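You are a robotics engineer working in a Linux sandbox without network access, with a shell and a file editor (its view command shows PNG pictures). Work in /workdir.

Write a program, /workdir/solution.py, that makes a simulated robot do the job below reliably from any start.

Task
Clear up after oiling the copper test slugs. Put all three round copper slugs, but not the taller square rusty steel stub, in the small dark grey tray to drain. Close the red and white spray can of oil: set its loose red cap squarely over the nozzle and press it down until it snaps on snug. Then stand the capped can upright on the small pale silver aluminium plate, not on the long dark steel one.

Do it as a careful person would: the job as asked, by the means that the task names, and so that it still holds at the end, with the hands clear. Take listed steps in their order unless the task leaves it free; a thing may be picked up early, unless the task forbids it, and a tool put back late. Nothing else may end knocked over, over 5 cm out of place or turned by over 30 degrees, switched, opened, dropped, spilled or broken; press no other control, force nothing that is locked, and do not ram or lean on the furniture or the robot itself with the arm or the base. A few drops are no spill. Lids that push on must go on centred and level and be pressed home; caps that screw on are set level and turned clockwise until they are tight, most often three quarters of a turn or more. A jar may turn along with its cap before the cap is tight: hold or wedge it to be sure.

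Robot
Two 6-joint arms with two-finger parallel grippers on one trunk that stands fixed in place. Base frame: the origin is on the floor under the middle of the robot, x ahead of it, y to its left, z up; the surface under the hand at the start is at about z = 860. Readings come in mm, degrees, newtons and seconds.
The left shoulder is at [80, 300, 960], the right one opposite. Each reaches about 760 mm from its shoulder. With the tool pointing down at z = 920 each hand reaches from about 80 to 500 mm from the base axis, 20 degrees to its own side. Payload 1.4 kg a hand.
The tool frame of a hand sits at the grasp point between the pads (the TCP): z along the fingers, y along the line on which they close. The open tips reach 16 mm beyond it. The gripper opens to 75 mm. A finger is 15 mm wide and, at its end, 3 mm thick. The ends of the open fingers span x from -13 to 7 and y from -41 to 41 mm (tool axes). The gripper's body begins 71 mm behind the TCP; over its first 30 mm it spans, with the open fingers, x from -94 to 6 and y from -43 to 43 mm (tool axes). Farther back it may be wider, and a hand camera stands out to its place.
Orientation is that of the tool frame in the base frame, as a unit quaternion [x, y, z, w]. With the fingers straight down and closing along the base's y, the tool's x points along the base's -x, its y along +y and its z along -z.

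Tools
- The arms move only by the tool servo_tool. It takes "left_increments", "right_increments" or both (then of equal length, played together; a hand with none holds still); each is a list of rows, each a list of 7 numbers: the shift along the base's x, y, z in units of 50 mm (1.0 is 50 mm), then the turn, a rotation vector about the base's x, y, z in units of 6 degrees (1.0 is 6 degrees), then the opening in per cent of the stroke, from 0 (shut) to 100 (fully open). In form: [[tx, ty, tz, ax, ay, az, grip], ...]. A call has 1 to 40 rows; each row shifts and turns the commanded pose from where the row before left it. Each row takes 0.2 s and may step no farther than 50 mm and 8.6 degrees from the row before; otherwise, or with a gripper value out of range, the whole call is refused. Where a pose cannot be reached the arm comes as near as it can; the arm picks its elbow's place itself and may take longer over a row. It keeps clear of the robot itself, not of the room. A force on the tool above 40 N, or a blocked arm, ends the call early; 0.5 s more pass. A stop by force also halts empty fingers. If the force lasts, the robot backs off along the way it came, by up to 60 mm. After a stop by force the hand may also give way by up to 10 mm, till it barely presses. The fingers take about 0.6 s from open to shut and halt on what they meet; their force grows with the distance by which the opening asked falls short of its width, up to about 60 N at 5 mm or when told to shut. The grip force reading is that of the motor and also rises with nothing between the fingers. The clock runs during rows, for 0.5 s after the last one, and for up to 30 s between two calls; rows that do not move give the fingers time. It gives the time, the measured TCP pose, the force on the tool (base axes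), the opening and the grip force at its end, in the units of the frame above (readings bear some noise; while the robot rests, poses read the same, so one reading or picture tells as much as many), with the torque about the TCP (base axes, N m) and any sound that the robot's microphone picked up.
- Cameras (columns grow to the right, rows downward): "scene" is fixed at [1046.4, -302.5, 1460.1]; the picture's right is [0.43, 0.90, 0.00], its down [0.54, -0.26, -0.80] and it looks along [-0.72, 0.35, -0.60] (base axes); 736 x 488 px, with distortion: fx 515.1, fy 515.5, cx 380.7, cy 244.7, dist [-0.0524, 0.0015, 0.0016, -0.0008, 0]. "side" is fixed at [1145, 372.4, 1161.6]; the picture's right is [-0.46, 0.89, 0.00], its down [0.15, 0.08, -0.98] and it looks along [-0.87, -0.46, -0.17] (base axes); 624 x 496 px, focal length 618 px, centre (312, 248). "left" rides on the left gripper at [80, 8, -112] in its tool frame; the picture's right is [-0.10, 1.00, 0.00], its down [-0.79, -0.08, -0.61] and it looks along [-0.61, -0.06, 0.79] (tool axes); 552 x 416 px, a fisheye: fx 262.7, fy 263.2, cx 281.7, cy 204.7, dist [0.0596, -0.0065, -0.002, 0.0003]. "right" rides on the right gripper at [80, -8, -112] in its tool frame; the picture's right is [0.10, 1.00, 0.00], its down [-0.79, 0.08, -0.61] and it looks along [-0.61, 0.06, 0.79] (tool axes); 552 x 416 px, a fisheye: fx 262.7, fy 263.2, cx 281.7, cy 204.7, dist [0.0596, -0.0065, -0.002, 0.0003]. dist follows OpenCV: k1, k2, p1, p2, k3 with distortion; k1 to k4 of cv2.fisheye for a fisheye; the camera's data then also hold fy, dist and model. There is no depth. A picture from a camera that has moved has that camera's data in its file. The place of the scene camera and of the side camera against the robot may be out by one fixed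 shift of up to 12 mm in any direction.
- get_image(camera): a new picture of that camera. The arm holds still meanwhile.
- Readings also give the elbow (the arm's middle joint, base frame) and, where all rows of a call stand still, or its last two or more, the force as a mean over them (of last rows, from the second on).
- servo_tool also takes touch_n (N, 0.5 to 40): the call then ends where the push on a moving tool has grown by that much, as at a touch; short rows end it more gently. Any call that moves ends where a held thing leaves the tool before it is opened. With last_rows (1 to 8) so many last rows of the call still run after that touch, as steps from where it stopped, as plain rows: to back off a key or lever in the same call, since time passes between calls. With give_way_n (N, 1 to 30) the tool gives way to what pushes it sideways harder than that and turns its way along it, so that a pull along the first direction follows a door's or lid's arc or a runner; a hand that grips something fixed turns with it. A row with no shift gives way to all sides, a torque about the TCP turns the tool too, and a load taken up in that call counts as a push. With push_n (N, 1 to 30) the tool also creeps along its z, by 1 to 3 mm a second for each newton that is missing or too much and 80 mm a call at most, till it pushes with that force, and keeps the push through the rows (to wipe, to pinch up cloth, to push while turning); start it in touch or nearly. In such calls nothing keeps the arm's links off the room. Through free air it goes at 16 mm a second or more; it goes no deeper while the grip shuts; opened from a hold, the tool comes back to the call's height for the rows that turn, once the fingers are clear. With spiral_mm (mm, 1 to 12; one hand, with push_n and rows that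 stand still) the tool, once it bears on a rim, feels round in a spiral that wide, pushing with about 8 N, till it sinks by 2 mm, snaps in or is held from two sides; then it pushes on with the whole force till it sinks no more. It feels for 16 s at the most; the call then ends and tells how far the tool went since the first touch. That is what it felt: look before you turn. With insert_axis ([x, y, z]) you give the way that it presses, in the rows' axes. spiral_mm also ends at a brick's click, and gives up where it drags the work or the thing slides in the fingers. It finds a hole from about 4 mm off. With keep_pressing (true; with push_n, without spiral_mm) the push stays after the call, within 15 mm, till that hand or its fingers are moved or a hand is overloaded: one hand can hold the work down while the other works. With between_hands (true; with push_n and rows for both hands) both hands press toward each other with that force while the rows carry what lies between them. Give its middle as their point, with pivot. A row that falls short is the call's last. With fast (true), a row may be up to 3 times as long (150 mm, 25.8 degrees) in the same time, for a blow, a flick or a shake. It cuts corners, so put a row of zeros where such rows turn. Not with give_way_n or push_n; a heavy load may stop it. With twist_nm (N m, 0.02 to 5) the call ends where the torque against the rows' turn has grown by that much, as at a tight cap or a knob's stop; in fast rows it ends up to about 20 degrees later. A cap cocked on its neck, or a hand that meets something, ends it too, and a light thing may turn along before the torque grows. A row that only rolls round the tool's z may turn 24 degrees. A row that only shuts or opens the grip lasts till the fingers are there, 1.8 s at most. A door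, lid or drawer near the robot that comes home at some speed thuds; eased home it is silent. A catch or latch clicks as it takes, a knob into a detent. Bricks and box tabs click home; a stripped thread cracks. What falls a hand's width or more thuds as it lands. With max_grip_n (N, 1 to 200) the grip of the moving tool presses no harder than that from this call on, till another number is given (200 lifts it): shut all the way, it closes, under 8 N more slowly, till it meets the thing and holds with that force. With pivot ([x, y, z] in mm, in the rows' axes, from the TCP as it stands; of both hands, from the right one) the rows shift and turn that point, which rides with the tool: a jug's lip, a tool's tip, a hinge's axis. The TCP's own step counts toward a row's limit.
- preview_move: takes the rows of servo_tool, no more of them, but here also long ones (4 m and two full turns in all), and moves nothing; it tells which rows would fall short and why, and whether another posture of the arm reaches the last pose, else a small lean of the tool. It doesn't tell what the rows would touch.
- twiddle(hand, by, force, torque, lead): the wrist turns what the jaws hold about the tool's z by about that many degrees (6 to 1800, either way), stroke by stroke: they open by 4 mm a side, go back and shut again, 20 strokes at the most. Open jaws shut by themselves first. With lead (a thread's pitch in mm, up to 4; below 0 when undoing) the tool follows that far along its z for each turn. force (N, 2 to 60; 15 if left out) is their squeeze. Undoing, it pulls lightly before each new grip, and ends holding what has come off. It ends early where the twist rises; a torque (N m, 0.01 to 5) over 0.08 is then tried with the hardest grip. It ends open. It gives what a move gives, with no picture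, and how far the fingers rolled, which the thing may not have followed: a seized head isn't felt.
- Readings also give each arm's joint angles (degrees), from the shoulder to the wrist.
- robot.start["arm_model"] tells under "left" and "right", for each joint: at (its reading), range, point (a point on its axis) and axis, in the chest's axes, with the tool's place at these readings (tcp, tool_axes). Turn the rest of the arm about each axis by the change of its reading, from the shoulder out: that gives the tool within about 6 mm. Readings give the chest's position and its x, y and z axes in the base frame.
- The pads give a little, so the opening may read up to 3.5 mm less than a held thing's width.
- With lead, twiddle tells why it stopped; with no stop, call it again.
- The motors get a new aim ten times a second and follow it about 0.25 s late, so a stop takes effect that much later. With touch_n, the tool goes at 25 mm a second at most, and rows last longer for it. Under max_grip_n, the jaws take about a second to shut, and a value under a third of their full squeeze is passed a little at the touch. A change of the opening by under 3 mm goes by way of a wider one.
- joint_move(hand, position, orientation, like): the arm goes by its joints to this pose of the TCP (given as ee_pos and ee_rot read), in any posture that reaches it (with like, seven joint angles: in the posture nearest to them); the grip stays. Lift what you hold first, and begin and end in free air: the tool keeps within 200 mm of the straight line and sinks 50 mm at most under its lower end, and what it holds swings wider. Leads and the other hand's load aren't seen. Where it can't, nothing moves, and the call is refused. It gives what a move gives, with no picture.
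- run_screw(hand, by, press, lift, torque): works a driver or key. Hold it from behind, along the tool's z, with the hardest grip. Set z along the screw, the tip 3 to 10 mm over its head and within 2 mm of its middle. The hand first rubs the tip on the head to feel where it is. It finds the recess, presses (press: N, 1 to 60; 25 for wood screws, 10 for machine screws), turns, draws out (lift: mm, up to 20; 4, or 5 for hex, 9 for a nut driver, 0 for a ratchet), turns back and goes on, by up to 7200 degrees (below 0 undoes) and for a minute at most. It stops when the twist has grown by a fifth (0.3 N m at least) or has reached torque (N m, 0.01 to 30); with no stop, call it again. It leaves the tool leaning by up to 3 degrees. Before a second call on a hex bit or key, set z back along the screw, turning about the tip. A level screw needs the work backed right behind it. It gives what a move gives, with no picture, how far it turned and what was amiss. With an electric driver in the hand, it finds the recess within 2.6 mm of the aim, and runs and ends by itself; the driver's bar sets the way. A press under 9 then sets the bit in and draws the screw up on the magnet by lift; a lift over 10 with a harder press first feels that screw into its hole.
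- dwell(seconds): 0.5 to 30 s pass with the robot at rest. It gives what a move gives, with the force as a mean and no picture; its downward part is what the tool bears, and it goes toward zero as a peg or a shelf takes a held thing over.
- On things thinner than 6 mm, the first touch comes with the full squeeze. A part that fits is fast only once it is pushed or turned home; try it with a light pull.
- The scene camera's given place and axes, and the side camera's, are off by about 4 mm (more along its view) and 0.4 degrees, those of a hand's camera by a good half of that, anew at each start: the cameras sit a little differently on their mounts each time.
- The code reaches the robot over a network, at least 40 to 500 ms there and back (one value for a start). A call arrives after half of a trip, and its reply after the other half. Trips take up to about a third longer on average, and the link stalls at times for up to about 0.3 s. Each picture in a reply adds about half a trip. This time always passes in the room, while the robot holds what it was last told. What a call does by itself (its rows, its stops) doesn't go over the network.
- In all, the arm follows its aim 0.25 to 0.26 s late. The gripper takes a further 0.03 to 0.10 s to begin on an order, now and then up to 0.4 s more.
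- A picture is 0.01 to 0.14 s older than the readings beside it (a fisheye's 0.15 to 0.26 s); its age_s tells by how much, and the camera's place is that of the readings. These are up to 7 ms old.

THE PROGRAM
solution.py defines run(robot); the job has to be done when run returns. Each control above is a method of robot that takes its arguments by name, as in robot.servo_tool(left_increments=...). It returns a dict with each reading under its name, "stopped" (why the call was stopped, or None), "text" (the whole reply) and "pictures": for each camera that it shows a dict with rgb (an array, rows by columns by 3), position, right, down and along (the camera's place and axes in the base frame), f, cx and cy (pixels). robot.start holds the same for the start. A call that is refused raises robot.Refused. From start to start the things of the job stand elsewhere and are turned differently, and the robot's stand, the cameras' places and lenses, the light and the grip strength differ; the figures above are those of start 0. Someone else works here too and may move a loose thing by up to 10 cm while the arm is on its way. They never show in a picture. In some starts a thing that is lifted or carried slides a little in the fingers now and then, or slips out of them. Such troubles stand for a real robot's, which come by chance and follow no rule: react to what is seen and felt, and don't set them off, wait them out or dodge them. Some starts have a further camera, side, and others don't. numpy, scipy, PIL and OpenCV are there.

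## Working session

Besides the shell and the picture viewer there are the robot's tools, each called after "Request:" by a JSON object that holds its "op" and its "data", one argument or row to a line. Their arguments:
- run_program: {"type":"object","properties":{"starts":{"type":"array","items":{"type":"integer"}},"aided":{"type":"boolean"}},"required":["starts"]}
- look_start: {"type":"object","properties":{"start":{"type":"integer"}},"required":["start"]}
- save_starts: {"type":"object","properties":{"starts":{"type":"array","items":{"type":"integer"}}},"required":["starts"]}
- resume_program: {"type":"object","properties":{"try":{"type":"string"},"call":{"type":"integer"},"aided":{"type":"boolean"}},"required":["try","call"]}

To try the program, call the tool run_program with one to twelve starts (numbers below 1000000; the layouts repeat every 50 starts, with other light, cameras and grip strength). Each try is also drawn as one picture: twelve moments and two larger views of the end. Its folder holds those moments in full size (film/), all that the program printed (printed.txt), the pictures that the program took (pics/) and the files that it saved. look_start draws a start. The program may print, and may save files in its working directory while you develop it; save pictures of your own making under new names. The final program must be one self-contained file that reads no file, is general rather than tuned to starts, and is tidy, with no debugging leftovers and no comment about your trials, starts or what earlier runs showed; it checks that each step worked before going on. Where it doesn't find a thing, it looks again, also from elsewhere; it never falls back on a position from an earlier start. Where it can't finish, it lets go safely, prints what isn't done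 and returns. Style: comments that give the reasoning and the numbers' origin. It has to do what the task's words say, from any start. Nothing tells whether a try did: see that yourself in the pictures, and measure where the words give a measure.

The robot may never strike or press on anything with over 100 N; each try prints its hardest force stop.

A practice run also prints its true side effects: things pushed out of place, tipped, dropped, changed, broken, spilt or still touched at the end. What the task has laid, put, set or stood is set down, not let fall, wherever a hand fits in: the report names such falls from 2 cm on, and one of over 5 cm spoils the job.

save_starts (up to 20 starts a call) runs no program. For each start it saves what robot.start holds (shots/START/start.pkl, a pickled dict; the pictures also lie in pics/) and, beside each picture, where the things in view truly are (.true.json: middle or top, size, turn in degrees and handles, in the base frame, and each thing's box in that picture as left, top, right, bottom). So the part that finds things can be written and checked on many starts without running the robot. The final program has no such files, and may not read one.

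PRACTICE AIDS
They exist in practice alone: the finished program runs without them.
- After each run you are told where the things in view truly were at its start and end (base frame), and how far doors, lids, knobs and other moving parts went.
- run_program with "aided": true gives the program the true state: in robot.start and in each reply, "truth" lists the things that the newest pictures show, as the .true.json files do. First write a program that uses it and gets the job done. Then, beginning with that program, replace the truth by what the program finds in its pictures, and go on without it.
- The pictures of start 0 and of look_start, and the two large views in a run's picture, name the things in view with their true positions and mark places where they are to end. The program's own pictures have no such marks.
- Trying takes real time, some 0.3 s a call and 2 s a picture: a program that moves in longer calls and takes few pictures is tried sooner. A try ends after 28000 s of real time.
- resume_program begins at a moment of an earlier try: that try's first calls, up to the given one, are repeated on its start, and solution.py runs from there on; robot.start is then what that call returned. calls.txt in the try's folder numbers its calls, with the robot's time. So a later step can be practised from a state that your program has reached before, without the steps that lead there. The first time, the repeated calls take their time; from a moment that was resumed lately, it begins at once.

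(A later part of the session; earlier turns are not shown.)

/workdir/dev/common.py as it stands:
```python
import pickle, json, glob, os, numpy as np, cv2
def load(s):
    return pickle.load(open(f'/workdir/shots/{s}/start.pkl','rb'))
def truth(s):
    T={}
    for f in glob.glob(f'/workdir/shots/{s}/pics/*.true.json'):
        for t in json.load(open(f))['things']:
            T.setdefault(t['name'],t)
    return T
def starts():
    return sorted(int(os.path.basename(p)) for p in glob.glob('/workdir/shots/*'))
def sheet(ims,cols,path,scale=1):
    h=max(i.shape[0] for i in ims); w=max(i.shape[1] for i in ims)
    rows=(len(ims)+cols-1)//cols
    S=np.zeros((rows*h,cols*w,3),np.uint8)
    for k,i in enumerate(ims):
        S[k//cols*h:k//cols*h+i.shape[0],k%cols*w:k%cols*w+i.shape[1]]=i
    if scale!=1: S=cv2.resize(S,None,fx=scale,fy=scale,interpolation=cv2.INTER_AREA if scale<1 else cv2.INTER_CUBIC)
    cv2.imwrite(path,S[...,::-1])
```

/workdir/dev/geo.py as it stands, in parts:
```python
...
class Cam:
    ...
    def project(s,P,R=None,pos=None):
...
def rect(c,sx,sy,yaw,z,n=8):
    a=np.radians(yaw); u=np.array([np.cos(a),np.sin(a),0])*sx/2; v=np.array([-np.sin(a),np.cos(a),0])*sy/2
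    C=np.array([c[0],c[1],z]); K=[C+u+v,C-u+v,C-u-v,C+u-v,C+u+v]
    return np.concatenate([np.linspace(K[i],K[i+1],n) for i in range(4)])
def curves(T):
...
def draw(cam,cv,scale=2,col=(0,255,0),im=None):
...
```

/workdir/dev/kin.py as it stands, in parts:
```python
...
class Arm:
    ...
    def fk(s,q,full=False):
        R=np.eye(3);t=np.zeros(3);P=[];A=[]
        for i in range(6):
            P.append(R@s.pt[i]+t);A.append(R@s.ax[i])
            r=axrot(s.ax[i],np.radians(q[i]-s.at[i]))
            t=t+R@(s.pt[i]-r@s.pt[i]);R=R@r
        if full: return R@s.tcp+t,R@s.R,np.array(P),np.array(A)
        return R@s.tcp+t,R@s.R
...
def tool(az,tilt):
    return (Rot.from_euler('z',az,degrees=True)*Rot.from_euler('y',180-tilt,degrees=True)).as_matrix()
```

Request:
{"op": "run_program", "data": {
  "starts": [0],
  "aided": true
}}

```text
start 0: the program ran to its end; ended at 55 s after 48 calls; force stops 0; side effects: none; picture: runs/003_start0/film.png
truly, at the start (base frame, mm): tall copper slug middle [388.0, 195.0, 889.0], turned -179.0 degrees; offcut tray middle [579.0, 117.0, 877.0], turned -102.0 degrees; medium copper slug middle [468.0, 180.0, 877.0], turned 175.0 degrees; short copper slug middle [467.0, 91.0, 875.0], turned -137.0 degrees; lid middle [440.0, 302.0, 883.0], turned -90.0 degrees; penetrating oil can middle [393.0, -111.0, 941.0], turned -84.0 degrees; aluminium coupon middle [555.0, -160.0, 862.0], turned -128.0 degrees; tool chest key middle [349.0, -240.0, 765.0], turned to 0.0 degrees (shut 0.0, open 90.0); rusty steel stub middle [546.0, 299.0, 916.0], turned -80.0 degrees; top tool chest drawer middle [524.0, -240.0, 691.0], slid to 0.0 (shut 0.0, open 380.0); second tool chest drawer middle [524.0, -240.0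, 616.0], slid to 0.0 (shut 0.0, open 380.0); right-hand leather work glove middle [731.0, 148.0, 872.0]; third tool chest drawer middle [515.0, -240.0, 518.0], slid to 0.0 (shut 0.0, open 380.0); steel plate middle [811.0, -205.0, 861.0], turned -27.0 degrees
truly, at the end (base frame, mm): tall copper slug middle [388.0, 195.0, 889.0], turned -179.0 degrees; offcut tray middle [579.0, 117.0, 877.0], turned -102.0 degrees; medium copper slug middle [468.0, 180.0, 877.0], turned 175.0 degrees; short copper slug middle [467.0, 91.0, 875.0], turned -137.0 degrees; lid middle [440.0, 302.0, 883.0], turned -90.0 degrees; penetrating oil can middle [393.0, -111.0, 941.0], turned -84.0 degrees; aluminium coupon middle [555.0, -160.0, 862.0], turned -128.0 degrees; rusty steel stub middle [546.0, 299.0, 916.0], turned -80.0 degrees; tool chest key middle [349.0, -240.0, 765.0], turned to 0.0 degrees (shut 0.0, open 90.0); right-hand leather work glove middle [731.0, 148.0, 872.0]; top tool chest drawer middle [524.0, -240.0, 691.0], slid to 0.0 (shut 0.0, open 380.0)
truly, parts that move: tool chest key turns from 0 (shut) to 90 (open) degrees: 0 at the start, 0 to 0 on the way, 0 at the end; top tool chest drawer slides from 0 (shut) to 380 (open) mm: 0 at the start, 0 to 0 on the way, 0 at the end; second tool chest drawer slides from 0 (shut) to 380 (open) mm: 0 at the start, 0 to 0 on the way, 0 at the end; third tool chest drawer slides from 0 (shut) to 380 (open) mm: 0 at the start, 0 to 0 on the way, 0 at the end
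 0.07]
right_torque: [0.03, -0.01, 0.0]
right_opening: 75.0
right_finger_force: 0.1
right_joint angles: [-0.2, 26.7, 0.0, 93.4, 60.0, 90.3, -0.3]
right_elbow: [202.0, -303.9, 1194.6]
left joints allow a turn about the tool's z of: [120.0, -120.0]
chest position: [-0.0, 0.2, 960.0]
chest axes: [[1.0, 0.0, 0.0], [0.0, 1.0, 0.0], [0.0, 0.0, 1.0]]
taken dict_keys(['stopped', 'text', 'taken', 'truth', 'pictures'])
left [ 380  300 1100] err [-0.2 -1.4 -0.4] [0.  0.4 0.3] None [2.8, -0.4, 1.8] 4.2 []
left [ 430  200 1120] err [-1.3 -0.7  2.4] [-0.1 -0.5  0.2] None [-2.9, 2.6, -3.6] 6.4 []
left [ 430  100 1120] err [0.2 1.7 2.7] [-0.3 -0.5  0.5] None [-4.9, 2.9, -5.1] 8.6 []
left [ 400   30 1120] err [1.2 1.4 1.2] [-0.5 -0.2  0.3] None [-4.0, 4.0, -5.4] 10.5 []
left [ 500    0 1120] err [-0.8 -1.9 -0.6] [-0.3 -0.8 -0.5] None [-3.1, 0.5, -2.2] 12.7 []
left [ 500    0 1120] err [ 0.   1.7 -2.3] [ 0.2  0.2 -0.1] None [6.4, -3.6, 5.0] 14.8 []
left [ 480    0 1120] err [-0.9 -0.4 -1.7] [ 0.1 -0.2  0.3] None [-0.1, -0.4, -2.0] 17.8 []
left [ 560  100 1120] err [-2.5 -0.7  1.2] [ 0.1 -0.5 -0.6] None [-3.5, 1.6, -2.3] 20.6 []
left [ 480  150 1090] err [-2.  -0.3  3.2] [-0.  -0.5  0.1] None [-5.0, 0.5, -4.8] 23.0 []
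left [ 430  200 1120] err [ 1.  -0.3 -3.3] [ 0.3  0.7 -0.2] None [4.5, -1.5, 3.4] 24.9 []
left [ 380  300 1100] err [ 1.   1.1 -3. ] [-0.   0.7  0.1] None [2.2, -1.4, 3.6] 27.1 []
right [ 396. -302.  955.] err [-1.6 -0.4 -2.5] [-0.2  0.8 -0. ] None [-0.9, 0.0, -2.3] 29.1 []
right [ 380 -300 1100] err [ 0.8  1.8 -2.7] [0.1 0.6 0. ] None [-1.5, -1.1, -2.2] 31.8 []
right [ 430 -200 1120] err [-1.4  0.1  0.7] [0.1 0.  0.1] None [3.4, 0.0, 3.9] 34.1 []
right [ 430 -100 1120] err [-1.  -0.8  2.3] [ 0.1 -0.4 -0.6] None [-3.2, -2.8, -4.4] 36.3 []
right [ 400  -30 1120] err [-2.1 -1.9  1.8] [ 0.3 -0.2 -0.2] None [-0.2, -1.2, -0.6] 38.2 []
right [ 500    0 1120] err [-4.5 -2.2  2.8] [ 0.4 -0.3  0.3] None [-0.1, 0.7, 0.7] 40.4 []
right [ 500    0 1120] err [  0.7  -0.9 -10.4] [-0.7  1.3  0.3] None [-2.5, -2.6, -3.1] 42.5 []
right [ 480    0 1120] err [-0.6  1.1 -1.2] [ 0.1  0.4 -0.3] None [-1.9, -0.1, -0.7] 45.5 []
right [ 560 -100 1120] err [-1.6 -1.   2.3] [ 0.1 -0.3  0.3] None [-4.8, -1.4, -3.2] 48.3 []
right [ 480 -150 1090] err [-0.1 -0.5  2.8] [ 0.1 -0.3 -0.4] None [0.4, 0.1, 1.5] 50.6 []
right [ 430 -200 1120] err [-0.3  0.2 -1.4] [-0.1  0.5  0. ] None [2.8, 0.8, 3.5] 52.6 []
right [ 380 -300 1100] err [-1.2 -1.1 -1.4] [ 0.   0.4 -0.1] None [2.3, 0.1, 3.4] 54.8 []
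```

```bash
cd /workdir/dev; ls ../runs/003_start0 ../runs/003_start0/pics | head -30; head -42 ../runs/003_start0/printed.txt | cut -c1-200; python3 -c "
from common import *; from geo import *
st,log=pickle.load(open('../runs/003_start0/log.pkl','rb'))
T=truth(0);ims=[]
for h,r,g in log[:12]:
    cam=Cam(g['pictures'][h]); ims.append(draw(cam,curves(T),1))
sheet(ims,3,'../view/a.png')
h,r,g=log[3];cam=Cam(g['pictures'][h])
for t in g['truth']:
    if 'size' in t and 'box' in t:
        P=np.concatenate([rect(t['centre'],*t['size'][:2],t['yaw'],z,2) for z in t['foot_top_z']]);p=cam.project(P)
        Q=np.concatenate(curves({t['name']:t}));q=cam.project(Q)
        print(t['name'],t['box'],p.min(0).round(),p.max(0).round(),q.min(0).round(),q.max(0).round())
"
```

```text
../runs/003_start0:
calls.txt
film
film.png
log.pkl
pics
printed.txt
solution.py

../runs/003_start0/pics:
000_left.json
000_left.png
000_right.json
000_right.png
000_scene.json
000_scene.png
000_side.json
000_side.png
002_left.json
002_left.png
004_left.json
004_left.png
007_left.json
007_left.png
009_left.json
009_left.png
011_left.json
011_left.png
014_left.json
014_left.png
left [398. 297. 956.] err [ 0.6 -1.1 -5.7] [-0.3  0.5 -0.3] None [-0.8, 0.2, -2.4] 1.6 []
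clock: 1.6
left_ee_pos: [398.9, 296.0, 950.4]
left_ee_rot: [0.003, 1.0, -0.003, -0.004]
left_force: [-0.8, 0.2, -2.4]
left_mean force: [-0.83, 0.5, -2.12]
left_torque: [-0.01, 0.0, -0.05]
left_opening: 75.1
left_finger_force: 0.0
left_joint angles: [0.5, 25.3, 0.0, 80.4, 74.8, 89.6, 0.2]
left_elbow: [193.7, 300.2, 1199.9]
right_ee_pos: [396.2, -302.6, 884.7]
right_ee_rot: [-0.001, 1.0, -0.003, -0.001]
right_force: [-1.0, -1.1, -0.1]
right_mean force: [0.29, -0.26, 0.07]
right_torque: [0.03, -0.01, 0.0]
right_opening: 75.0
right_finger_force: 0.1
right_joint angles: [-0.2, 26.7, 0.0, 93.4, 60.0, 90.3, -0.3]
right_elbow: [202.0, -303.9, 1194.6]
left joints allow a turn about the tool's z of: [120.0, -120.0]
chest position: [-0.0, 0.2, 960.0]
chest axes: [[1.0, 0.0, 0.0], [0.0, 1.0, 0.0], [0.0, 0.0, 1.0]]
taken dict_keys(['stopped', 'text', 'taken', 'truth', 'pictures'])
left [ 380  300 1100] err [-0.2 -1.4 -0.4] [0.  0.4 0.3] None [2.8, -0.4, 1.8] 4.2 []
left [ 430  200 1120] err [-1.3 -0.7  2.4] [-0.1 -0.5  0.2] None [-2.9, 2.6, -3.6] 6.4 []
left [ 430  100 1120] err [0.2 1.7 2.7] [-0.3 -0.5  0.5] None [-4.9, 2.9, -5.1] 8.6 []
left [ 400   30 1120] err [1.2 1.4 1.2] [-0.5 -0.2  0.3] None [-4.0, 4.0, -5.4] 10.5 []
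left [ 500    0 1120] err [-0.8 -1.9 -0.6] [-0.3 -0.8 -0.5] None [-3.1, 0.5, -2.2] 12.7 []
left [ 500    0 1120] err [ 0.   1.7 -2.3] [ 0.2  0.2 -0.1] None [6.4, -3.6, 5.0] 14.8 []
left [ 480    0 1120] err [-0.9 -0.4 -1.7] [ 0.1 -0.2  0.3] None [-0.1, -0.4, -2.0] 17.8 []
left [ 560  100 1120] err [-2.5 -0.7  1.2] [ 0.1 -0.5 -0.6] None [-3.5, 1.6, -2.3] 20.6 []
left [ 480  150 1090] err [-2.  -0.3  3.2] [-0.  -0.5  0.1] None [-5.0, 0.5, -4.8] 23.0 []
left [ 430  200 1120] err [ 1.  -0.3 -3.3] [ 0.3  0.7 -0.2] None [4.5, -1.5, 3.4] 24.9 []
left [ 380  300 1100] err [ 1.   1.1 -3. ] [-0.   0.7  0.1] None [2.2, -1.4, 3.6] 27.1 []
right [ 396. -302.  955.] err [-1.6 -0.4 -2.5] [-0.2  0.8 -0. ] None [-0.9, 0.0, -2.3] 29.1 []
right [ 380 -300 1100] err [ 0.8  1.8 -2.7] [0.1 0.6 0. ] None [-1.5, -1.1, -2.2] 31.8 []
right [ 430 -200 1120] err [-1.4  0.1  0.7] [0.1 0.  0.1] None [3.4, 0.0, 3.9] 34.1 []
right [ 430 -100 1120] err [-1.  -0.8  2.3] [ 0.1 -0.4 -0.6] None [-3.2, -2.8, -4.4] 36.3 []
right [ 400  -30 1120] err [-2.1 -1.9  1.8] [ 0.3 -0.2 -0.2] None [-0.2, -1.2, -0.6] 38.2 []
right [ 500    0 1120] err [-4.5 -2.2  2.8] [ 0.4 -0.3  0.3] None [-0.1, 0.7, 0.7] 40.4 []
right [ 500    0 1120] err [  0.7  -0.9 -10.4] [-0.7  1.3  0.3] None [-2.5, -2.6, -3.1] 42.5 []
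```

View /workdir/view/a.png

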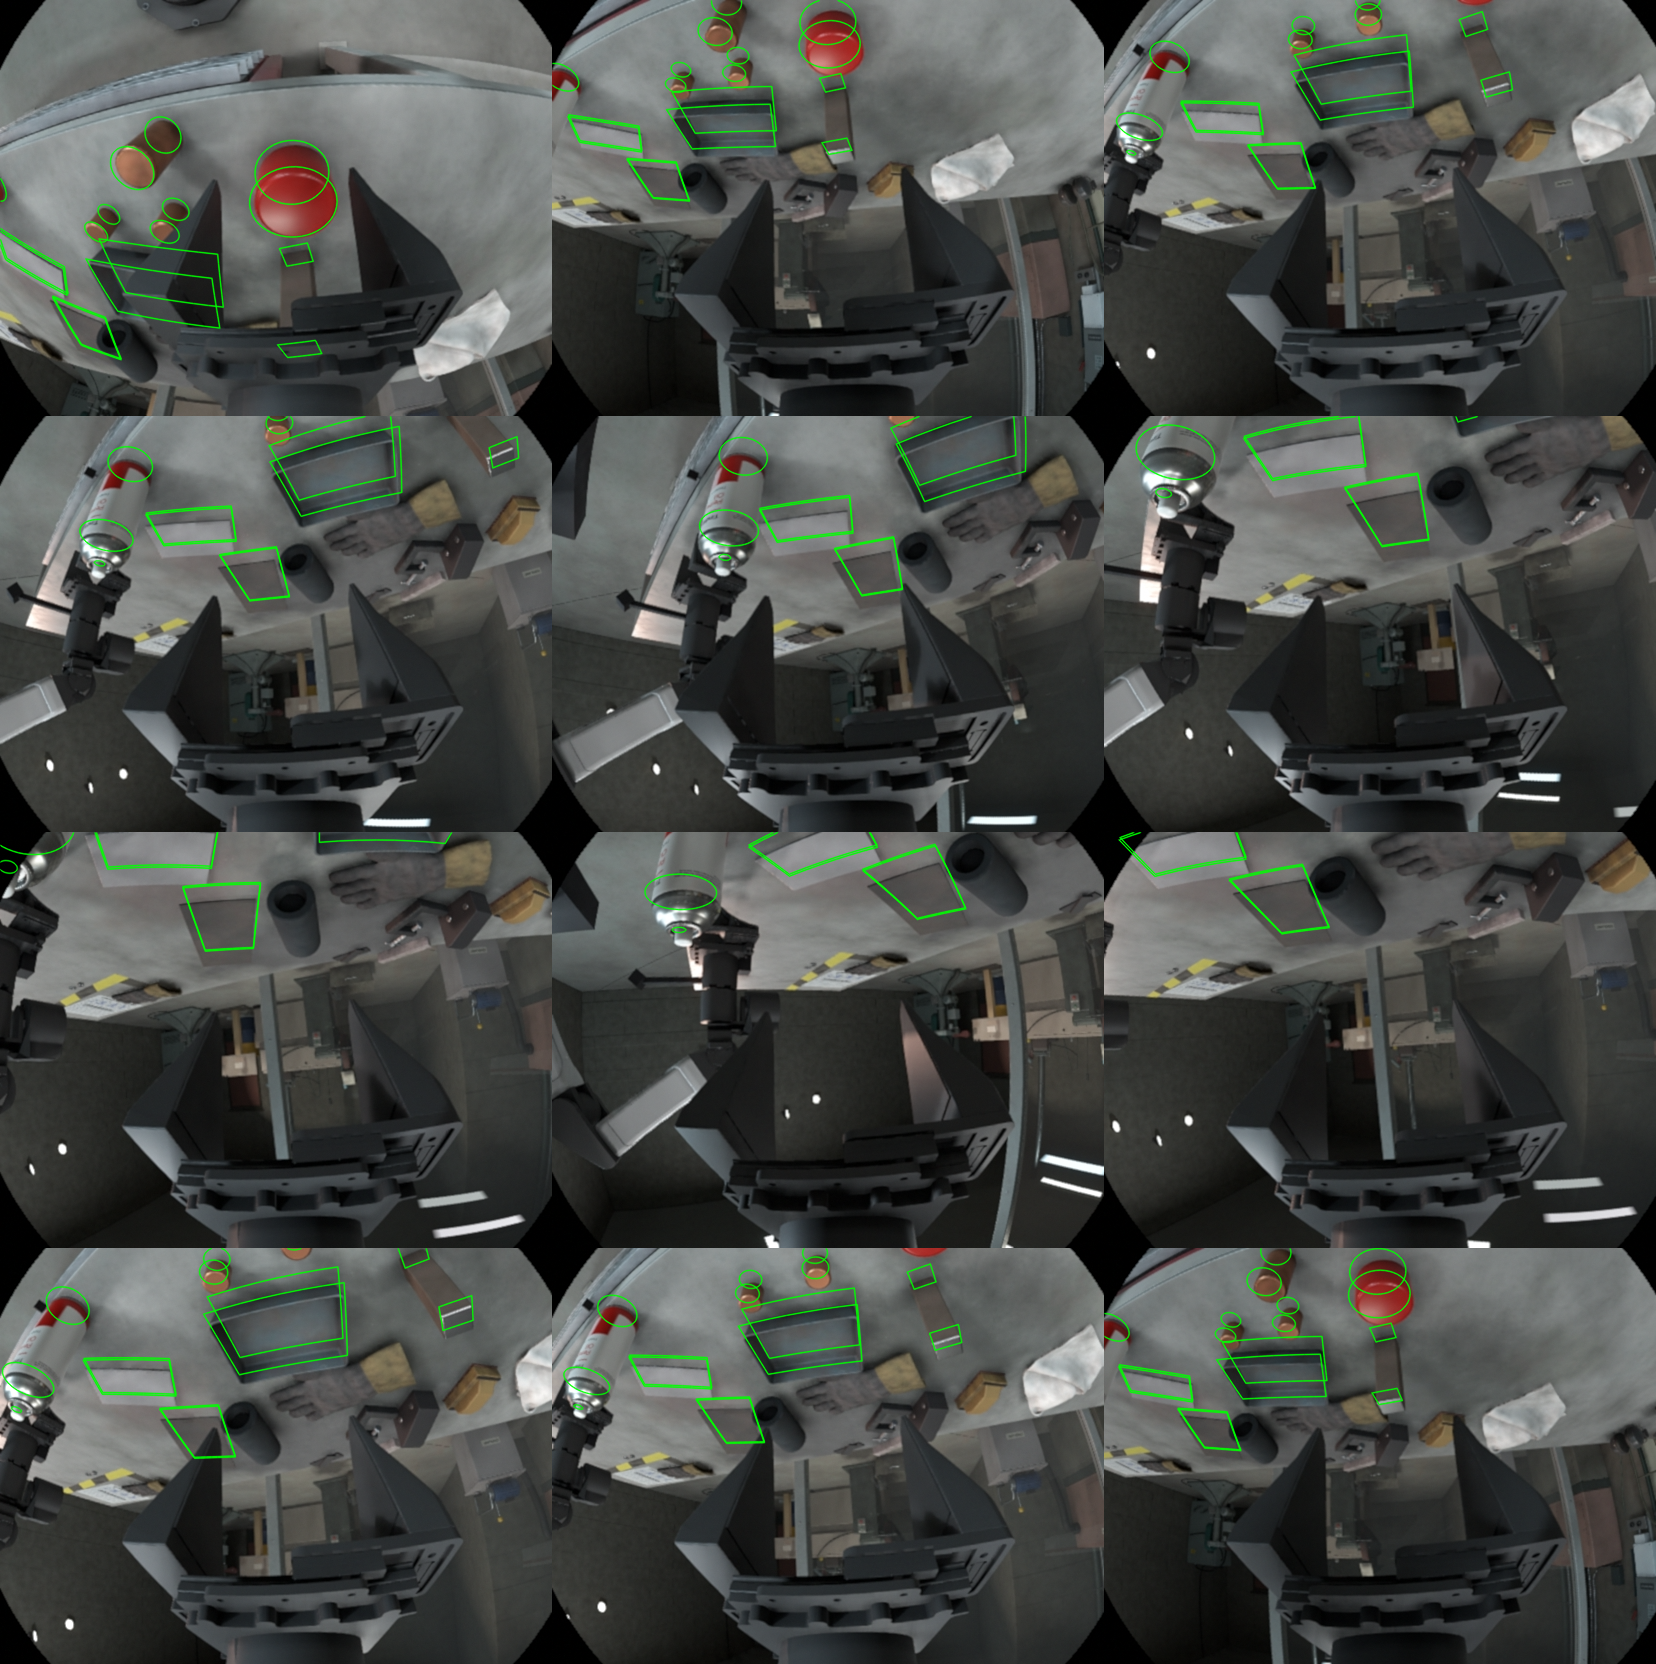

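```bash
cd /workdir/dev; cat > fit0.py <<'E'
from common import *; from geo import *; from kin import *
from scipy.ndimage import map_coordinates
def lathe(profile,n=72):
    a=np.linspace(0,2*np.pi,n,endpoint=False)
    return np.concatenate([np.c_[r*np.cos(a),r*np.sin(a),0*a+z] for r,z in profile])
def rounded(r,h,f,fb=0):
    t=np.radians([0,22,45,67,90])
    return [(r-fb+fb*np.sin(a),fb-fb*np.cos(a)) for a in (t if fb else t[:1])]+[(r-f+f*np.cos(a),h-f+f*np.sin(a)) for a in t]
def slab(sx,sy,c,z):
    a=np.linspace(0,2*np.pi,24,endpoint=False)+np.pi/24
    return np.c_[np.sign(np.cos(a))*(sx/2-c)+c*np.cos(a),np.sign(np.sin(a))*(sy/2-c)+c*np.sin(a),0*a+z]
SH={'tall copper slug':(lathe(rounded(17,58,2,2)),'cu'),'medium copper slug':(lathe(rounded(14.5,34,2,2)),'cu'),'short copper slug':(lathe(rounded(14.5,30,2,2)),'cu'),
'lid':(lathe(rounded(33,46,5)),'red'),'penetrating oil can':(lathe([(33,0),(33,124)]),'can'),
'offcut tray':(np.r_[slab(152,112,8,0),slab(160,120,10,35)],'dark'),'aluminium coupon':(np.r_[slab(150,100,.1,0),slab(150,100,.1,4)],'any'),
'rusty steel stub':(np.r_[slab(32,32,1,0),slab(32,32,1,112)],'any'),'steel plate':(np.r_[slab(280,125,.1,0),slab(280,125,.1,3)],'dark')}
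def place(n,t):
    return SH[n][0]@Rot.from_euler('z',t['yaw'],degrees=True).as_matrix().T+np.r_[t['centre'][:2],860]
def outline(P,cam,step=4):
    d=P-cam.pos; w=d.mean(0); w/=np.linalg.norm(w); u=np.cross(w,[.3,.5,.1]);u/=np.linalg.norm(u); v=np.cross(w,u)
    g=np.c_[d@u,d@v]/np.maximum(d@w,1)[:,None]
    H=P[cv2.convexHull(g.astype(np.float32)*1000,returnPoints=False)[:,0]]; H=np.r_[H,H[:1]]
    r=H-cam.pos; r/=np.linalg.norm(r,axis=1)[:,None]
    s=np.r_[0,np.cumsum(np.linalg.norm(np.diff(r,axis=0),axis=1))]*cam.f[0]
    k=np.linspace(0,s[-1],int(np.clip(s[-1]/step,24,120)),endpoint=False)
    at=lambda k:np.stack([np.interp(k%s[-1],s,H[:,i]) for i in range(3)],1)
    Q=at(k); t=cam.project(at(k+.7))-cam.project(at(k-.7)); t/=np.linalg.norm(t,axis=1)[:,None]+1e-9
    return Q,cam.project(Q),np.c_[t[:,1],-t[:,0]]
def feats(cam):
    I=cv2.GaussianBlur(cam.rgb.astype(np.float32),(0,0),0.7); L=I.mean(2)
    return {'cu':I[...,0]-I[...,2],'red':I[...,0]-I[...,1],'dark':-60*np.log(L+15),'any':60*np.log(L+15),'can':60*np.log(I[...,1]+15)}
def handmask(cam):
    m=np.zeros(cam.rgb.shape[:2],np.uint8)
    if cam.model=='fisheye':
        cv2.fillPoly(m,[np.array([(215,160),(232,175),(232,315),(285,315),(285,290),(335,285),(335,165),(360,160),(470,280),(470,416),(100,416),(100,280)])],1)
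        yy,xx=np.indices(m.shape); m[np.hypot(xx-cam.c[0],yy-cam.c[1])>285]=1
    m[:3]=m[-3:]=1;m[:,:3]=m[:,-3:]=1
    return m
def points(cam,T):
    things={n:place(n,t) for n,t in T.items() if n in SH}
    order=sorted(things,key=lambda n:np.linalg.norm(things[n].mean(0)-cam.pos)+(300 if 'plate' in n or 'coupon' in n else 0))
    m=handmask(cam); out=[]
    for n in order:
        if ((things[n]-cam.pos)@cam.R[:,2]).max()<20: continue
        Q,uv,nr=outline(things[n],cam); i=np.round(uv).astype(int)
        ok=(i[:,0]>=0)&(i[:,1]>=0)&(i[:,0]<m.shape[1])&(i[:,1]<m.shape[0]); ok[ok]=m[i[ok,1],i[ok,0]]==0
        if 'can' in n: ok&=Q[:,2]<860+122
        cv2.fillPoly(m,[i],1); cv2.polylines(m,[i],True,1,5)
        if ok.sum()>3: out.append((n,Q[ok],uv[ok],nr[ok]))
    return out
def prof(F,kind,uv,nr,s):
    p=uv[:,None]+s[None,:,None]*nr[:,None]
    sm=lambda p:cv2.remap(F[kind],p[...,0].astype(np.float32),p[...,1].astype(np.float32),cv2.INTER_LINEAR,borderMode=cv2.BORDER_REPLICATE)
    g=sm(p-.75*nr[:,None])-sm(p+.75*nr[:,None])
    return np.abs(g) if kind in('any','can') else g
def fit(cam,T,sr=3,st=10,coarse=True):
    F=feats(cam); R0,p0=cam.R.copy(),cam.pos.copy()
    if coarse:
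        pts=points(cam,T); best=(-1,)
        G={k:[cv2.GaussianBlur(cv2.Sobel(f,-1,a,1-a)/8,(0,0),1.5) for a in(1,0)] for k,f in F.items()}
        g=np.arange(-sr*2,sr*2+.01,sr/7); W=np.stack(np.meshgrid(g,g,g[::4]),-1).reshape(-1,3); Rs=R0@Rot.from_rotvec(W,degrees=True).as_matrix(); sc=np.zeros(len(W))
        for n,Q,uv,nr in pts:
            k=SH[n][1]; p=cam.project(Q[::2],R=Rs).astype(np.float32)
            e=-sum(cv2.remap(G[k][a],p[...,0],p[...,1],cv2.INTER_LINEAR)*nr[::2,a] for a in(0,1))
            sc+=np.tanh((np.abs(e) if k in('any','can') else e)/3).sum(1)
        cam.R=Rs[sc.argmax()]
    for w in (6,5,4,3,2.5,2,2):
        A=[];b=[];N=[]
        for n,Q,uv,nr in points(cam,T):
            s=np.arange(-w,w+.01,.25); e=prof(F,SH[n][1],uv,nr,s); j=(e*np.exp(-(s/w)**2/2)).argmax(1)
            for _ in range(4):
                r=np.arange(len(j)); jj=np.clip(j[:,None]+[-1,0,1],0,len(s)-1); j=jj[r,e[r[:,None],jj].argmax(1)]
            ok=(e[r,j]>3)&(j>0)&(j<len(s)-1)
            g=np.stack([((cam.project(Q+.1*d)-uv)*nr).sum(1)*10 for d in np.eye(3)],1)
            A.append(np.c_[-g,-np.radians(np.cross(Q-cam.pos,g))][ok]);b.append(s[j][ok]);N+=[n]*ok.sum()
        if not A: return None
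        A=np.concatenate(A);b=np.concatenate(b); x0=np.r_[cam.pos-p0,Rot.from_matrix(cam.R@R0.T).as_rotvec(degrees=True)]
        P=np.diag(1/np.r_[[st]*3,[sr]*3]**2.); x=np.zeros(6)
        for _ in range(6):
            wt=1/(1+((b-A@x)/(w/4))**2)/2
            H=(A.T*wt)@A+P; x=np.linalg.solve(H,(A.T*wt)@b-P@x0)
        cam.pos=cam.pos+x[:3]; cam.R=Rot.from_rotvec(x[3:],degrees=True).as_matrix()@cam.R
    N=np.array(N); res=b-A@x
    return x0+x,np.sqrt(np.diag(np.linalg.inv(H))),{n:res[N==n] for n in set(N)},H
def show(cam,T,scale=2):
    im=cv2.resize(cam.rgb,None,fx=scale,fy=scale,interpolation=cv2.INTER_CUBIC)
    for n,Q,uv,nr in points(cam,T):
        for p in (uv+.5)*scale-.5: cv2.circle(im,tuple(np.round(p*16).astype(int)),12,(0,255,0),-1,cv2.LINE_AA,4)
    return im
if __name__=='__main__':
    np.set_printoptions(precision=1,suppress=True,linewidth=200)
    st,log=pickle.load(open('../runs/003_start0/log.pkl','rb')); T=truth(0); ims=[]
    log=[(h,st,st) for h in('left','right')]+log
    for h,r,g in log:
        cam=Cam(g['pictures'][h]); R0,p0=cam.R.copy(),cam.pos.copy(); x,sd,res,H=fit(cam,T)
        tcp=np.array(r[h+'_ee_pos']); Rt=Rot.from_quat(r[h+'_ee_rot']).as_matrix(); dt=cam.pos+cam.R@R0.T@(tcp-p0)-tcp
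        arm=Arm(st,h);q=np.array(r[h+'_joint angles'])[[0,1,3,4,5,6]];p,_,P,A=arm.fk(q,True)
        J=np.vstack([np.radians(np.cross(A,p0-P)).T,A.T])
        print(h,'tcp',dt,'rot(tool)',x[3:]@Rt,'sd',sd,'dq',np.linalg.solve(J,x),'q',q.round())
        ims.append(show(cam,T,1.5)[:420])
    sheet([ims[i] for i in(0,2,3,5,14,16)],2,'../view/a.png')
E
time python3 fit0.py
```

```text
left tcp [-0.5 -4.7  0.4] rot(tool) [-0.2  1.8 -0.5] sd [0.6 0.5 0.4 0.1 0.2 0.1] dq [ 0.8  1.6 -2.1  2.3  0.2  1.2] q [ 0. 27. 93. 60. 90. -0.]
right tcp [-4.5 -6.7 -1.2] rot(tool) [ 1.1 -3.1  0.7] sd [1.5 2.2 3.4 0.6 0.5 0.3] dq [-0.6 -3.8  5.4 -4.8  1.1  0.1] q [-0. 27. 93. 60. 90. -0.]
left tcp [-1.2 -2.3  1.9] rot(tool) [-0.3  1.9 -0.5] sd [0.9 0.7 0.6 0.1 0.2 0.1] dq [ 0.4  1.6 -2.4  2.7  0.3  0.9] q [ 0. 25. 80. 75. 90.  0.]
left tcp [-2.5 -4.1 -3.8] rot(tool) [-0.1  2.3 -0.2] sd [1.4 0.9 1.2 0.1 0.3 0.1] dq [ 0.9  1.3 -1.2  2.1  0.6  0.9] q [ 0. -7. 87. 65. 90.  0.]
left tcp [-4.9 -3.1 -7.1] rot(tool) [-1.1  1.5  0.4] sd [1.5 1.4 1.3 0.2 0.3 0.1] dq [ 1.4 -0.1  1.3  0.3  1.9  0.8] q [15.  8. 67. 70. 90.  0.]
left tcp [ -4.7  -0.7 -10.1] rot(tool) [-1.4  1.9  0.5] sd [1.5 1.5 1.1 0.2 0.3 0.1] dq [ 1.2 -0.1  1.9  0.1  2.1  0.4] q [28. 18. 54. 72. 89. -1.]
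left tcp [-0.5 10.  -3.1] rot(tool) [-0.4  3.1  0.6] sd [1.4 1.7 1.5 0.2 0.2 0.2] dq [-0.9  2.3 -4.   4.9 -0.  -1.4] q [38. 22. 48. 74. 89. -1.]
left tcp [ -5.    1.8 -10. ] rot(tool) [-0.4  3.   1.1] sd [2.1 2.7 1.8 0.3 0.3 0.2] dq [  0.5   8.1 -15.2  10.1   0.8  -0.8] q [34. 44. 17. 73. 89. -1.]
left tcp [ 1.  -0.3 -9.8] rot(tool) [-1.4  2.6  1.8] sd [1.8 2.3 1.5 0.2 0.3 0.2] dq [ 0.3  4.7 -7.4  5.7  0.9 -0.6] q [ 38.  35.  38.  60. 108.  15.]
left tcp [  2.2   4.3 -12. ] rot(tool) [ 1.4  2.6 -0.9] sd [1.7 2.3 2.7 0.4 0.2 0.2] dq [-0.8  2.5 -2.7  3.6 -1.1 -1. ] q [ 30.  24.  58.  47.  66. -19.]
left tcp [  4.    0.2 -13.2] rot(tool) [0.6 2.7 0.2] sd [2.7 2.9 4.2 0.4 0.3 0.3] dq [-0.5  2.9 -3.   2.8 -1.1 -0.4] q [22. 24. 57. 43. 92.  1.]
left tcp [-9.3 -4.6 -6.6] rot(tool) [-1.3  1.   0.8] sd [1.3 1.2 1.  0.1 0.3 0.1] dq [ 1.7 -2.2  4.9 -1.6  2.2  0.7] q [20. 28. 45. 77. 90. -0.]
left tcp [-6.3 -5.4 -6.5] rot(tool) [-1.2  1.4  0.7] sd [1.4 1.3 1.3 0.2 0.2 0.1] dq [ 1.9 -0.3  1.4  0.3  2.2  0.9] q [15.  9. 66. 70. 90. -0.]
left tcp [-2.2 -3.9 -3.8] rot(tool) [-0.1  2.3 -0.1] sd [1.4 0.9 1.2 0.1 0.3 0.1] dq [ 0.9  1.5 -1.3  2.2  0.5  0.8] q [-0. -7. 88. 65. 90. -0.]
right tcp [-0.  -6.2  0.5] rot(tool) [ 1.2 -2.2 -0.8] sd [1.6 1.4 1.9 0.2 0.3 0.3] dq [-0.3 -2.2  2.7 -2.7  1.2 -1.1] q [-0. 25. 81. 75. 90. -0.]
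right tcp [-8.3 -4.8  2.9] rot(tool) [ 0.7 -2.8  1.3] sd [1.  1.4 2.2 0.2 0.2 0.1] dq [-0.8 -4.1  4.1 -2.7  0.3  0.7] q [ 0. -7. 88. 64. 90.  0.]
right tcp [-7.3 -1.1  2.6] rot(tool) [ 1.3 -2.9  1.1] sd [1.1 1.1 1.9 0.2 0.2 0.1] dq [ 0.7 -4.7  6.2 -4.3  1.7  1.7] q [15.  9. 66. 70. 90.  0.]
right tcp [-6.4  2.8  5.2] rot(tool) [ 1.8 -2.2  1. ] sd [1.3 1.9 1.6 0.2 0.2 0.1] dq [ 1.6 -3.5  4.5 -3.3  2.6  2.3] q [28. 18. 54. 73. 89. -1.]
right tcp [-6.8  4.   4.1] rot(tool) [ 1.8 -2.   0.8] sd [1.3 2.  1.7 0.2 0.2 0.1] dq [ 1.8 -3.3  4.7 -3.5  2.9  2.3] q [38. 22. 49. 74. 89. -1.]
right tcp [-3.2  2.5  8.4] rot(tool) [ 1.  -1.4  0.5] sd [1.9 1.9 2.2 0.3 0.3 0.2] dq [ 0.8 -3.6  5.5 -3.4  1.6  1.1] q [34. 44. 17. 74. 89. -1.]
right tcp [-8.   5.6  3.6] rot(tool) [ 1.1 -2.4  1.3] sd [1.7 2.9 2.6 0.3 0.4 0.2] dq [ 1.8 -4.5  8.2 -5.4  3.   1.9] q [ 38.  36.  38.  61. 107.  15.]
right tcp [ 0.4  1.2 -0.9] rot(tool) [ 0.9 -1.   1. ] sd [3.6 2.7 2.7 0.4 0.4 0.4] dq [ 0.2 -1.3  2.9 -3.   0.7  1.7] q [ 29.  24.  57.  48.  65. -18.]
right tcp [-7.7  1.4 14.5] rot(tool) [ 0.9 -1.7  1.9] sd [3.5 4.5 5.3 0.6 0.7 0.3] dq [ 0.7 -2.3  1.  -0.4  1.5  2.3] q [22. 25. 57. 43. 91.  1.]
right tcp [-7.   4.4  4.9] rot(tool) [ 1.7 -2.3  0.8] sd [1.1 1.5 1.6 0.2 0.2 0.1] dq [ 1.5 -4.9  7.3 -4.8  2.5  2.2] q [20. 28. 44. 77. 90.  0.]
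right tcp [-7.7  0.2  3.2] rot(tool) [ 1.1 -2.8  0.9] sd [1.1 1.1 1.8 0.2 0.2 0.1] dq [ 0.9 -4.6  5.9 -4.1  1.6  1.6] q [15.  9. 66. 70. 90.  0.]
right tcp [-8.2 -4.7  2.9] rot(tool) [ 0.7 -2.8  1.3] sd [1.1 1.4 2.2 0.2 0.2 0.1] dq [-0.8 -4.1  4.  -2.7  0.3  0.7] q [-0. -7. 88. 65. 90. -0.]
real	0m4.557s
user	0m4.093s
sys	0m0.632s
```

View /workdir/view/a.png

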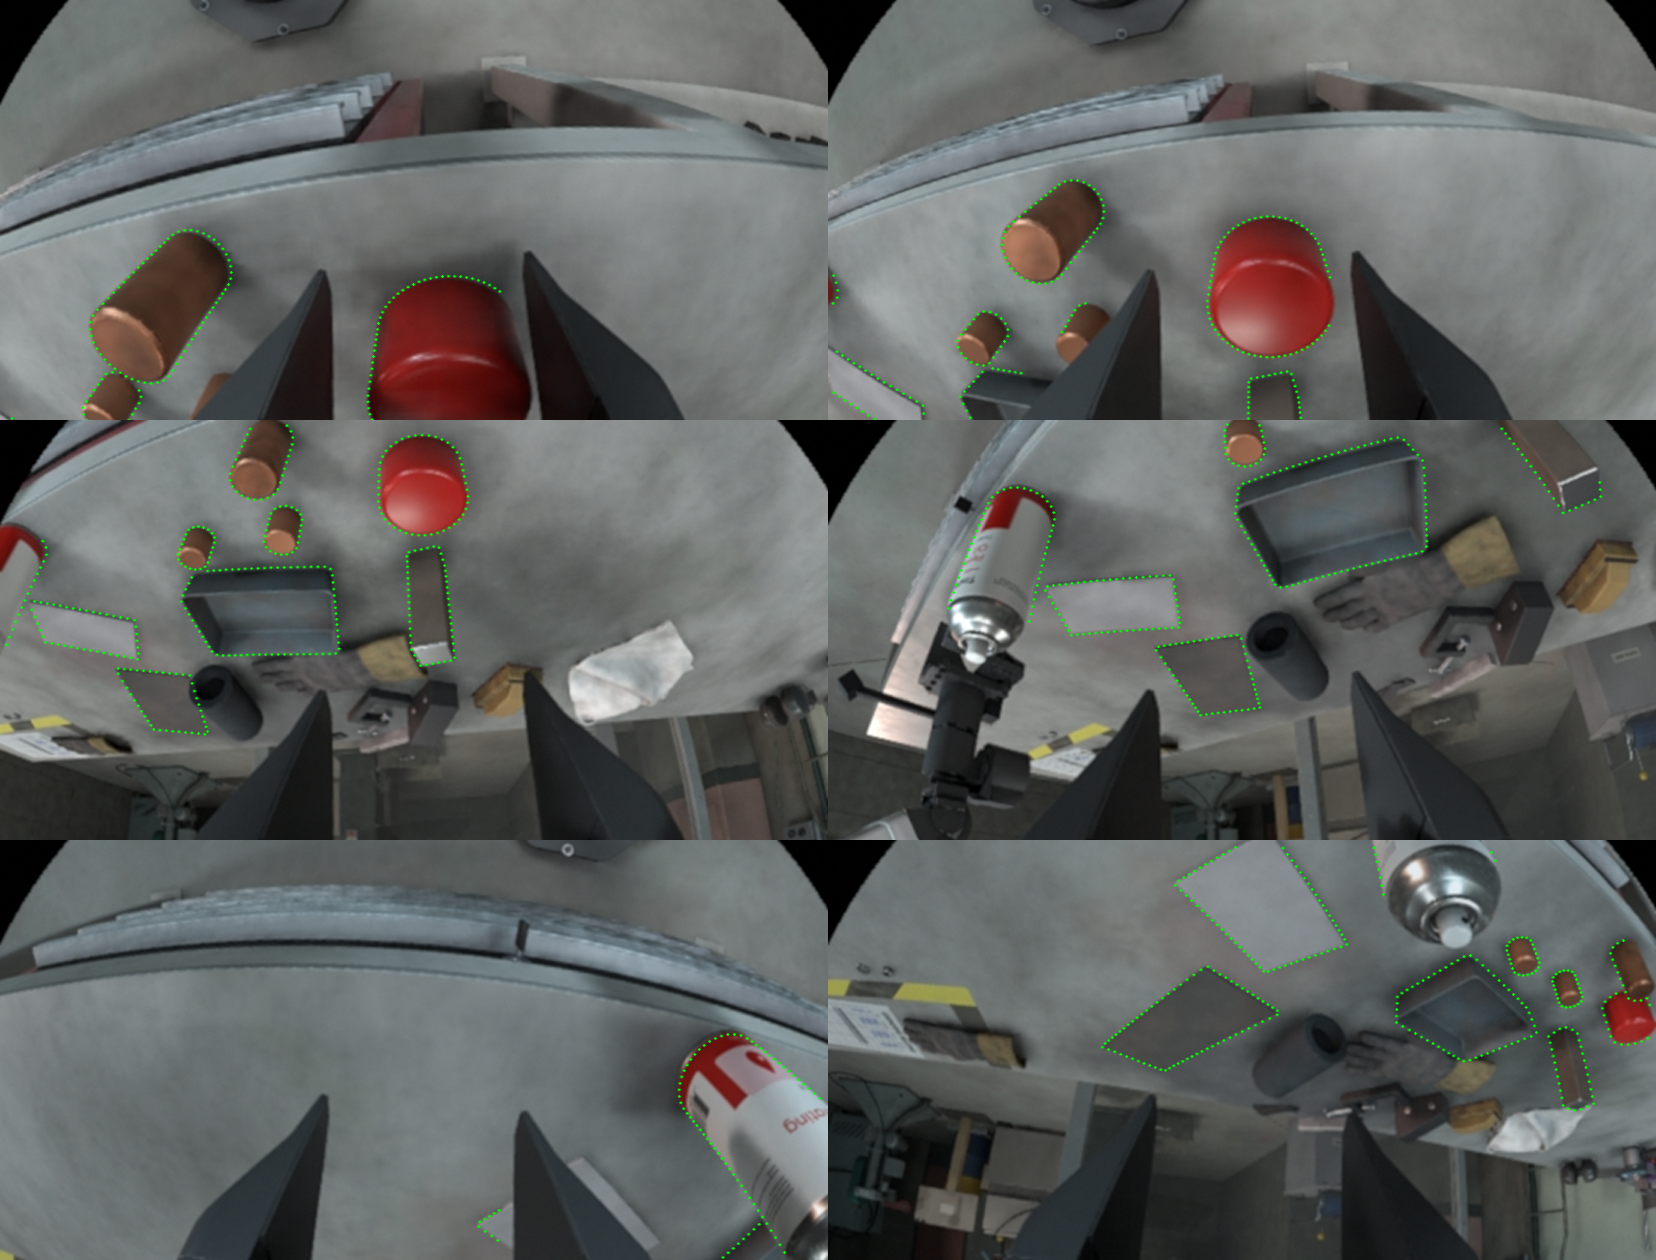

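```bash
cd /workdir/dev; cat > probelib.py <<'E'
import pickle, numpy as np
np.set_printoptions(precision=1,suppress=True,linewidth=200)
class P:
    def __init__(s,robot):
        s.robot=robot; s.r=robot.start; s.log=[]; s.T={}; s.note(s.r)
        s.cmd={h:(np.array(s.r[h+'_ee_pos']),Rot.from_quat(s.r[h+'_ee_rot']).as_matrix()) for h in('left','right')}
        s.corr={h:(np.zeros(3),np.eye(3)) for h in s.cmd}; s.grip={h:100 for h in s.cmd}
    def note(s,r):
        for t in r.get('truth',[]): s.T[t['name']]=t
    def read(s,h): return np.array(s.r[h+'_ee_pos']),Rot.from_quat(s.r[h+'_ee_rot']).as_matrix()
    def true(s,h):
        p,R=s.read(h); return p+s.corr[h][0],R@s.corr[h][1]
    def raw(s,h,p,R,grip=None,step=30,still=1,**k):
        if grip is not None: s.grip[h]=grip
        p0,R0=s.cmd[h]; d=p-p0; w=Rot.from_matrix(R@R0.T).as_rotvec(degrees=True)
        n=int(max(np.linalg.norm(d)/step,np.linalg.norm(w)/6))+1
        rows=[list(d/n/50)+list(w/n/6)+[s.grip[h]]]*n+[[0]*6+[s.grip[h]]]*still
        s.r=s.robot.servo_tool(**{h+'_increments':rows},**k); s.cmd[h]=(p,R); s.note(s.r)
        extra={a:b for a,b in s.r.items() if not a.startswith(('left','right','chest')) and a not in('text','truth','pictures','clock') and b}
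        print(h,'true',s.true(h)[0],'lag',s.read(h)[0]-p,Rot.from_matrix(s.read(h)[1]@R.T).as_rotvec(degrees=True),'F',s.r.get(h+'_mean force',s.r[h+'_force']),'open',s.r[h+'_opening'],s.r[h+'_finger_force'],extra)
    def go(s,h,p,R,settle=0,**k):
        p=np.array(p,float)-s.corr[h][0]; R=R@s.corr[h][1].T
        s.raw(h,p,R,**k)
        for _ in range(settle):
            e=p-s.read(h)[0]
            if np.linalg.norm(e)<.7: break
            s.raw(h,s.cmd[h][0]+.8*e,R)
    def pic(s,c):
        g=s.robot.get_image(camera=c); s.note(g); s.log.append((c,s.r,g,dict(s.T))); pickle.dump(s.log,open('log.pkl','wb')); return g
    def look(s,h,skip=()):
        g=s.pic(h); cam=Cam(g['pictures'][h]); R0,p0=cam.R.copy(),cam.pos.copy()
        x,sd,res,H=fit(cam,{n:t for n,t in s.T.items() if n not in skip}); p,R=s.read(h); D=cam.R@R0.T
        s.corr[h]=(cam.pos+D@(p-p0)-p,R.T@D@R); print('look',s.corr[h][0],Rot.from_matrix(s.corr[h][1]).as_rotvec(degrees=True),sd)
    def tell(s):
        s.pic('side')
        for n in('lid','penetrating oil can'): print('   ',n,{k:s.T[n][k] for k in('centre','tilt','foot_top_z')})
E
cat > probe2.py <<'E'
def run(robot):
    s=P(robot); h='left'
    s.go('right',s.true('right')[0]+[0,0,70],tool(0,0)); s.go('right',[330,-400,1080],tool(-20,35))
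    s.go(h,s.true(h)[0]+[0,0,70],tool(0,0))
    cap=np.r_[s.T['lid']['centre'][:2],860+26]; can=np.r_[s.T['penetrating oil can']['centre'][:2],860]
    R=tool(0,42)
    s.go(h,cap+[-20,0,70],R); s.look(h)
    s.go(h,cap+[-10,0,45],R,settle=3); s.look(h)
    s.go(h,cap,R,settle=3,step=15); s.look(h)
    s.go(h,cap,R,settle=3)
    s.raw(h,*s.cmd[h],grip=0,still=5,max_grip_n=30); s.tell(); s.pic(h)
    s.go(h,cap+[0,0,60],R); s.tell(); s.pic(h)
    s.go(h,[420,250,1080],R)
    R=tool(-48,42)
    s.go(h,can+[-10,12,26+180],R); s.look(h,('lid',)); s.tell()
    s.go(h,can+[0,0,26+168],R,settle=3); s.look(h,('lid',)); s.tell()
    s.go(h,can+[0,0,26+168],R,settle=3); s.tell()
    for i in range(2):
        s.raw(h,s.cmd[h][0]-[0,0,14],s.cmd[h][1],step=5,still=2); s.tell(); s.pic(h)
    for i in range(12):
        s.raw(h,s.cmd[h][0]-[0,0,4],s.cmd[h][1],step=2,still=2); s.tell()
        if s.r[h+'_force'][2]>34 or s.r['stopped']: break
    print(s.r['text']); s.pic(h)
    s.raw(h,*s.cmd[h],grip=100,still=4); s.tell()
    s.raw(h,s.cmd[h][0]+[-30,30,70],s.cmd[h][1]); s.tell(); s.pic(h)
E
mk(){ (cat geo.py kin.py; sed -e '1d' -e '/^if __name__/,$d' fit0.py; cat probelib.py $1) > ../solution.py; }; mk probe2.py
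```

```text
(no output)
```

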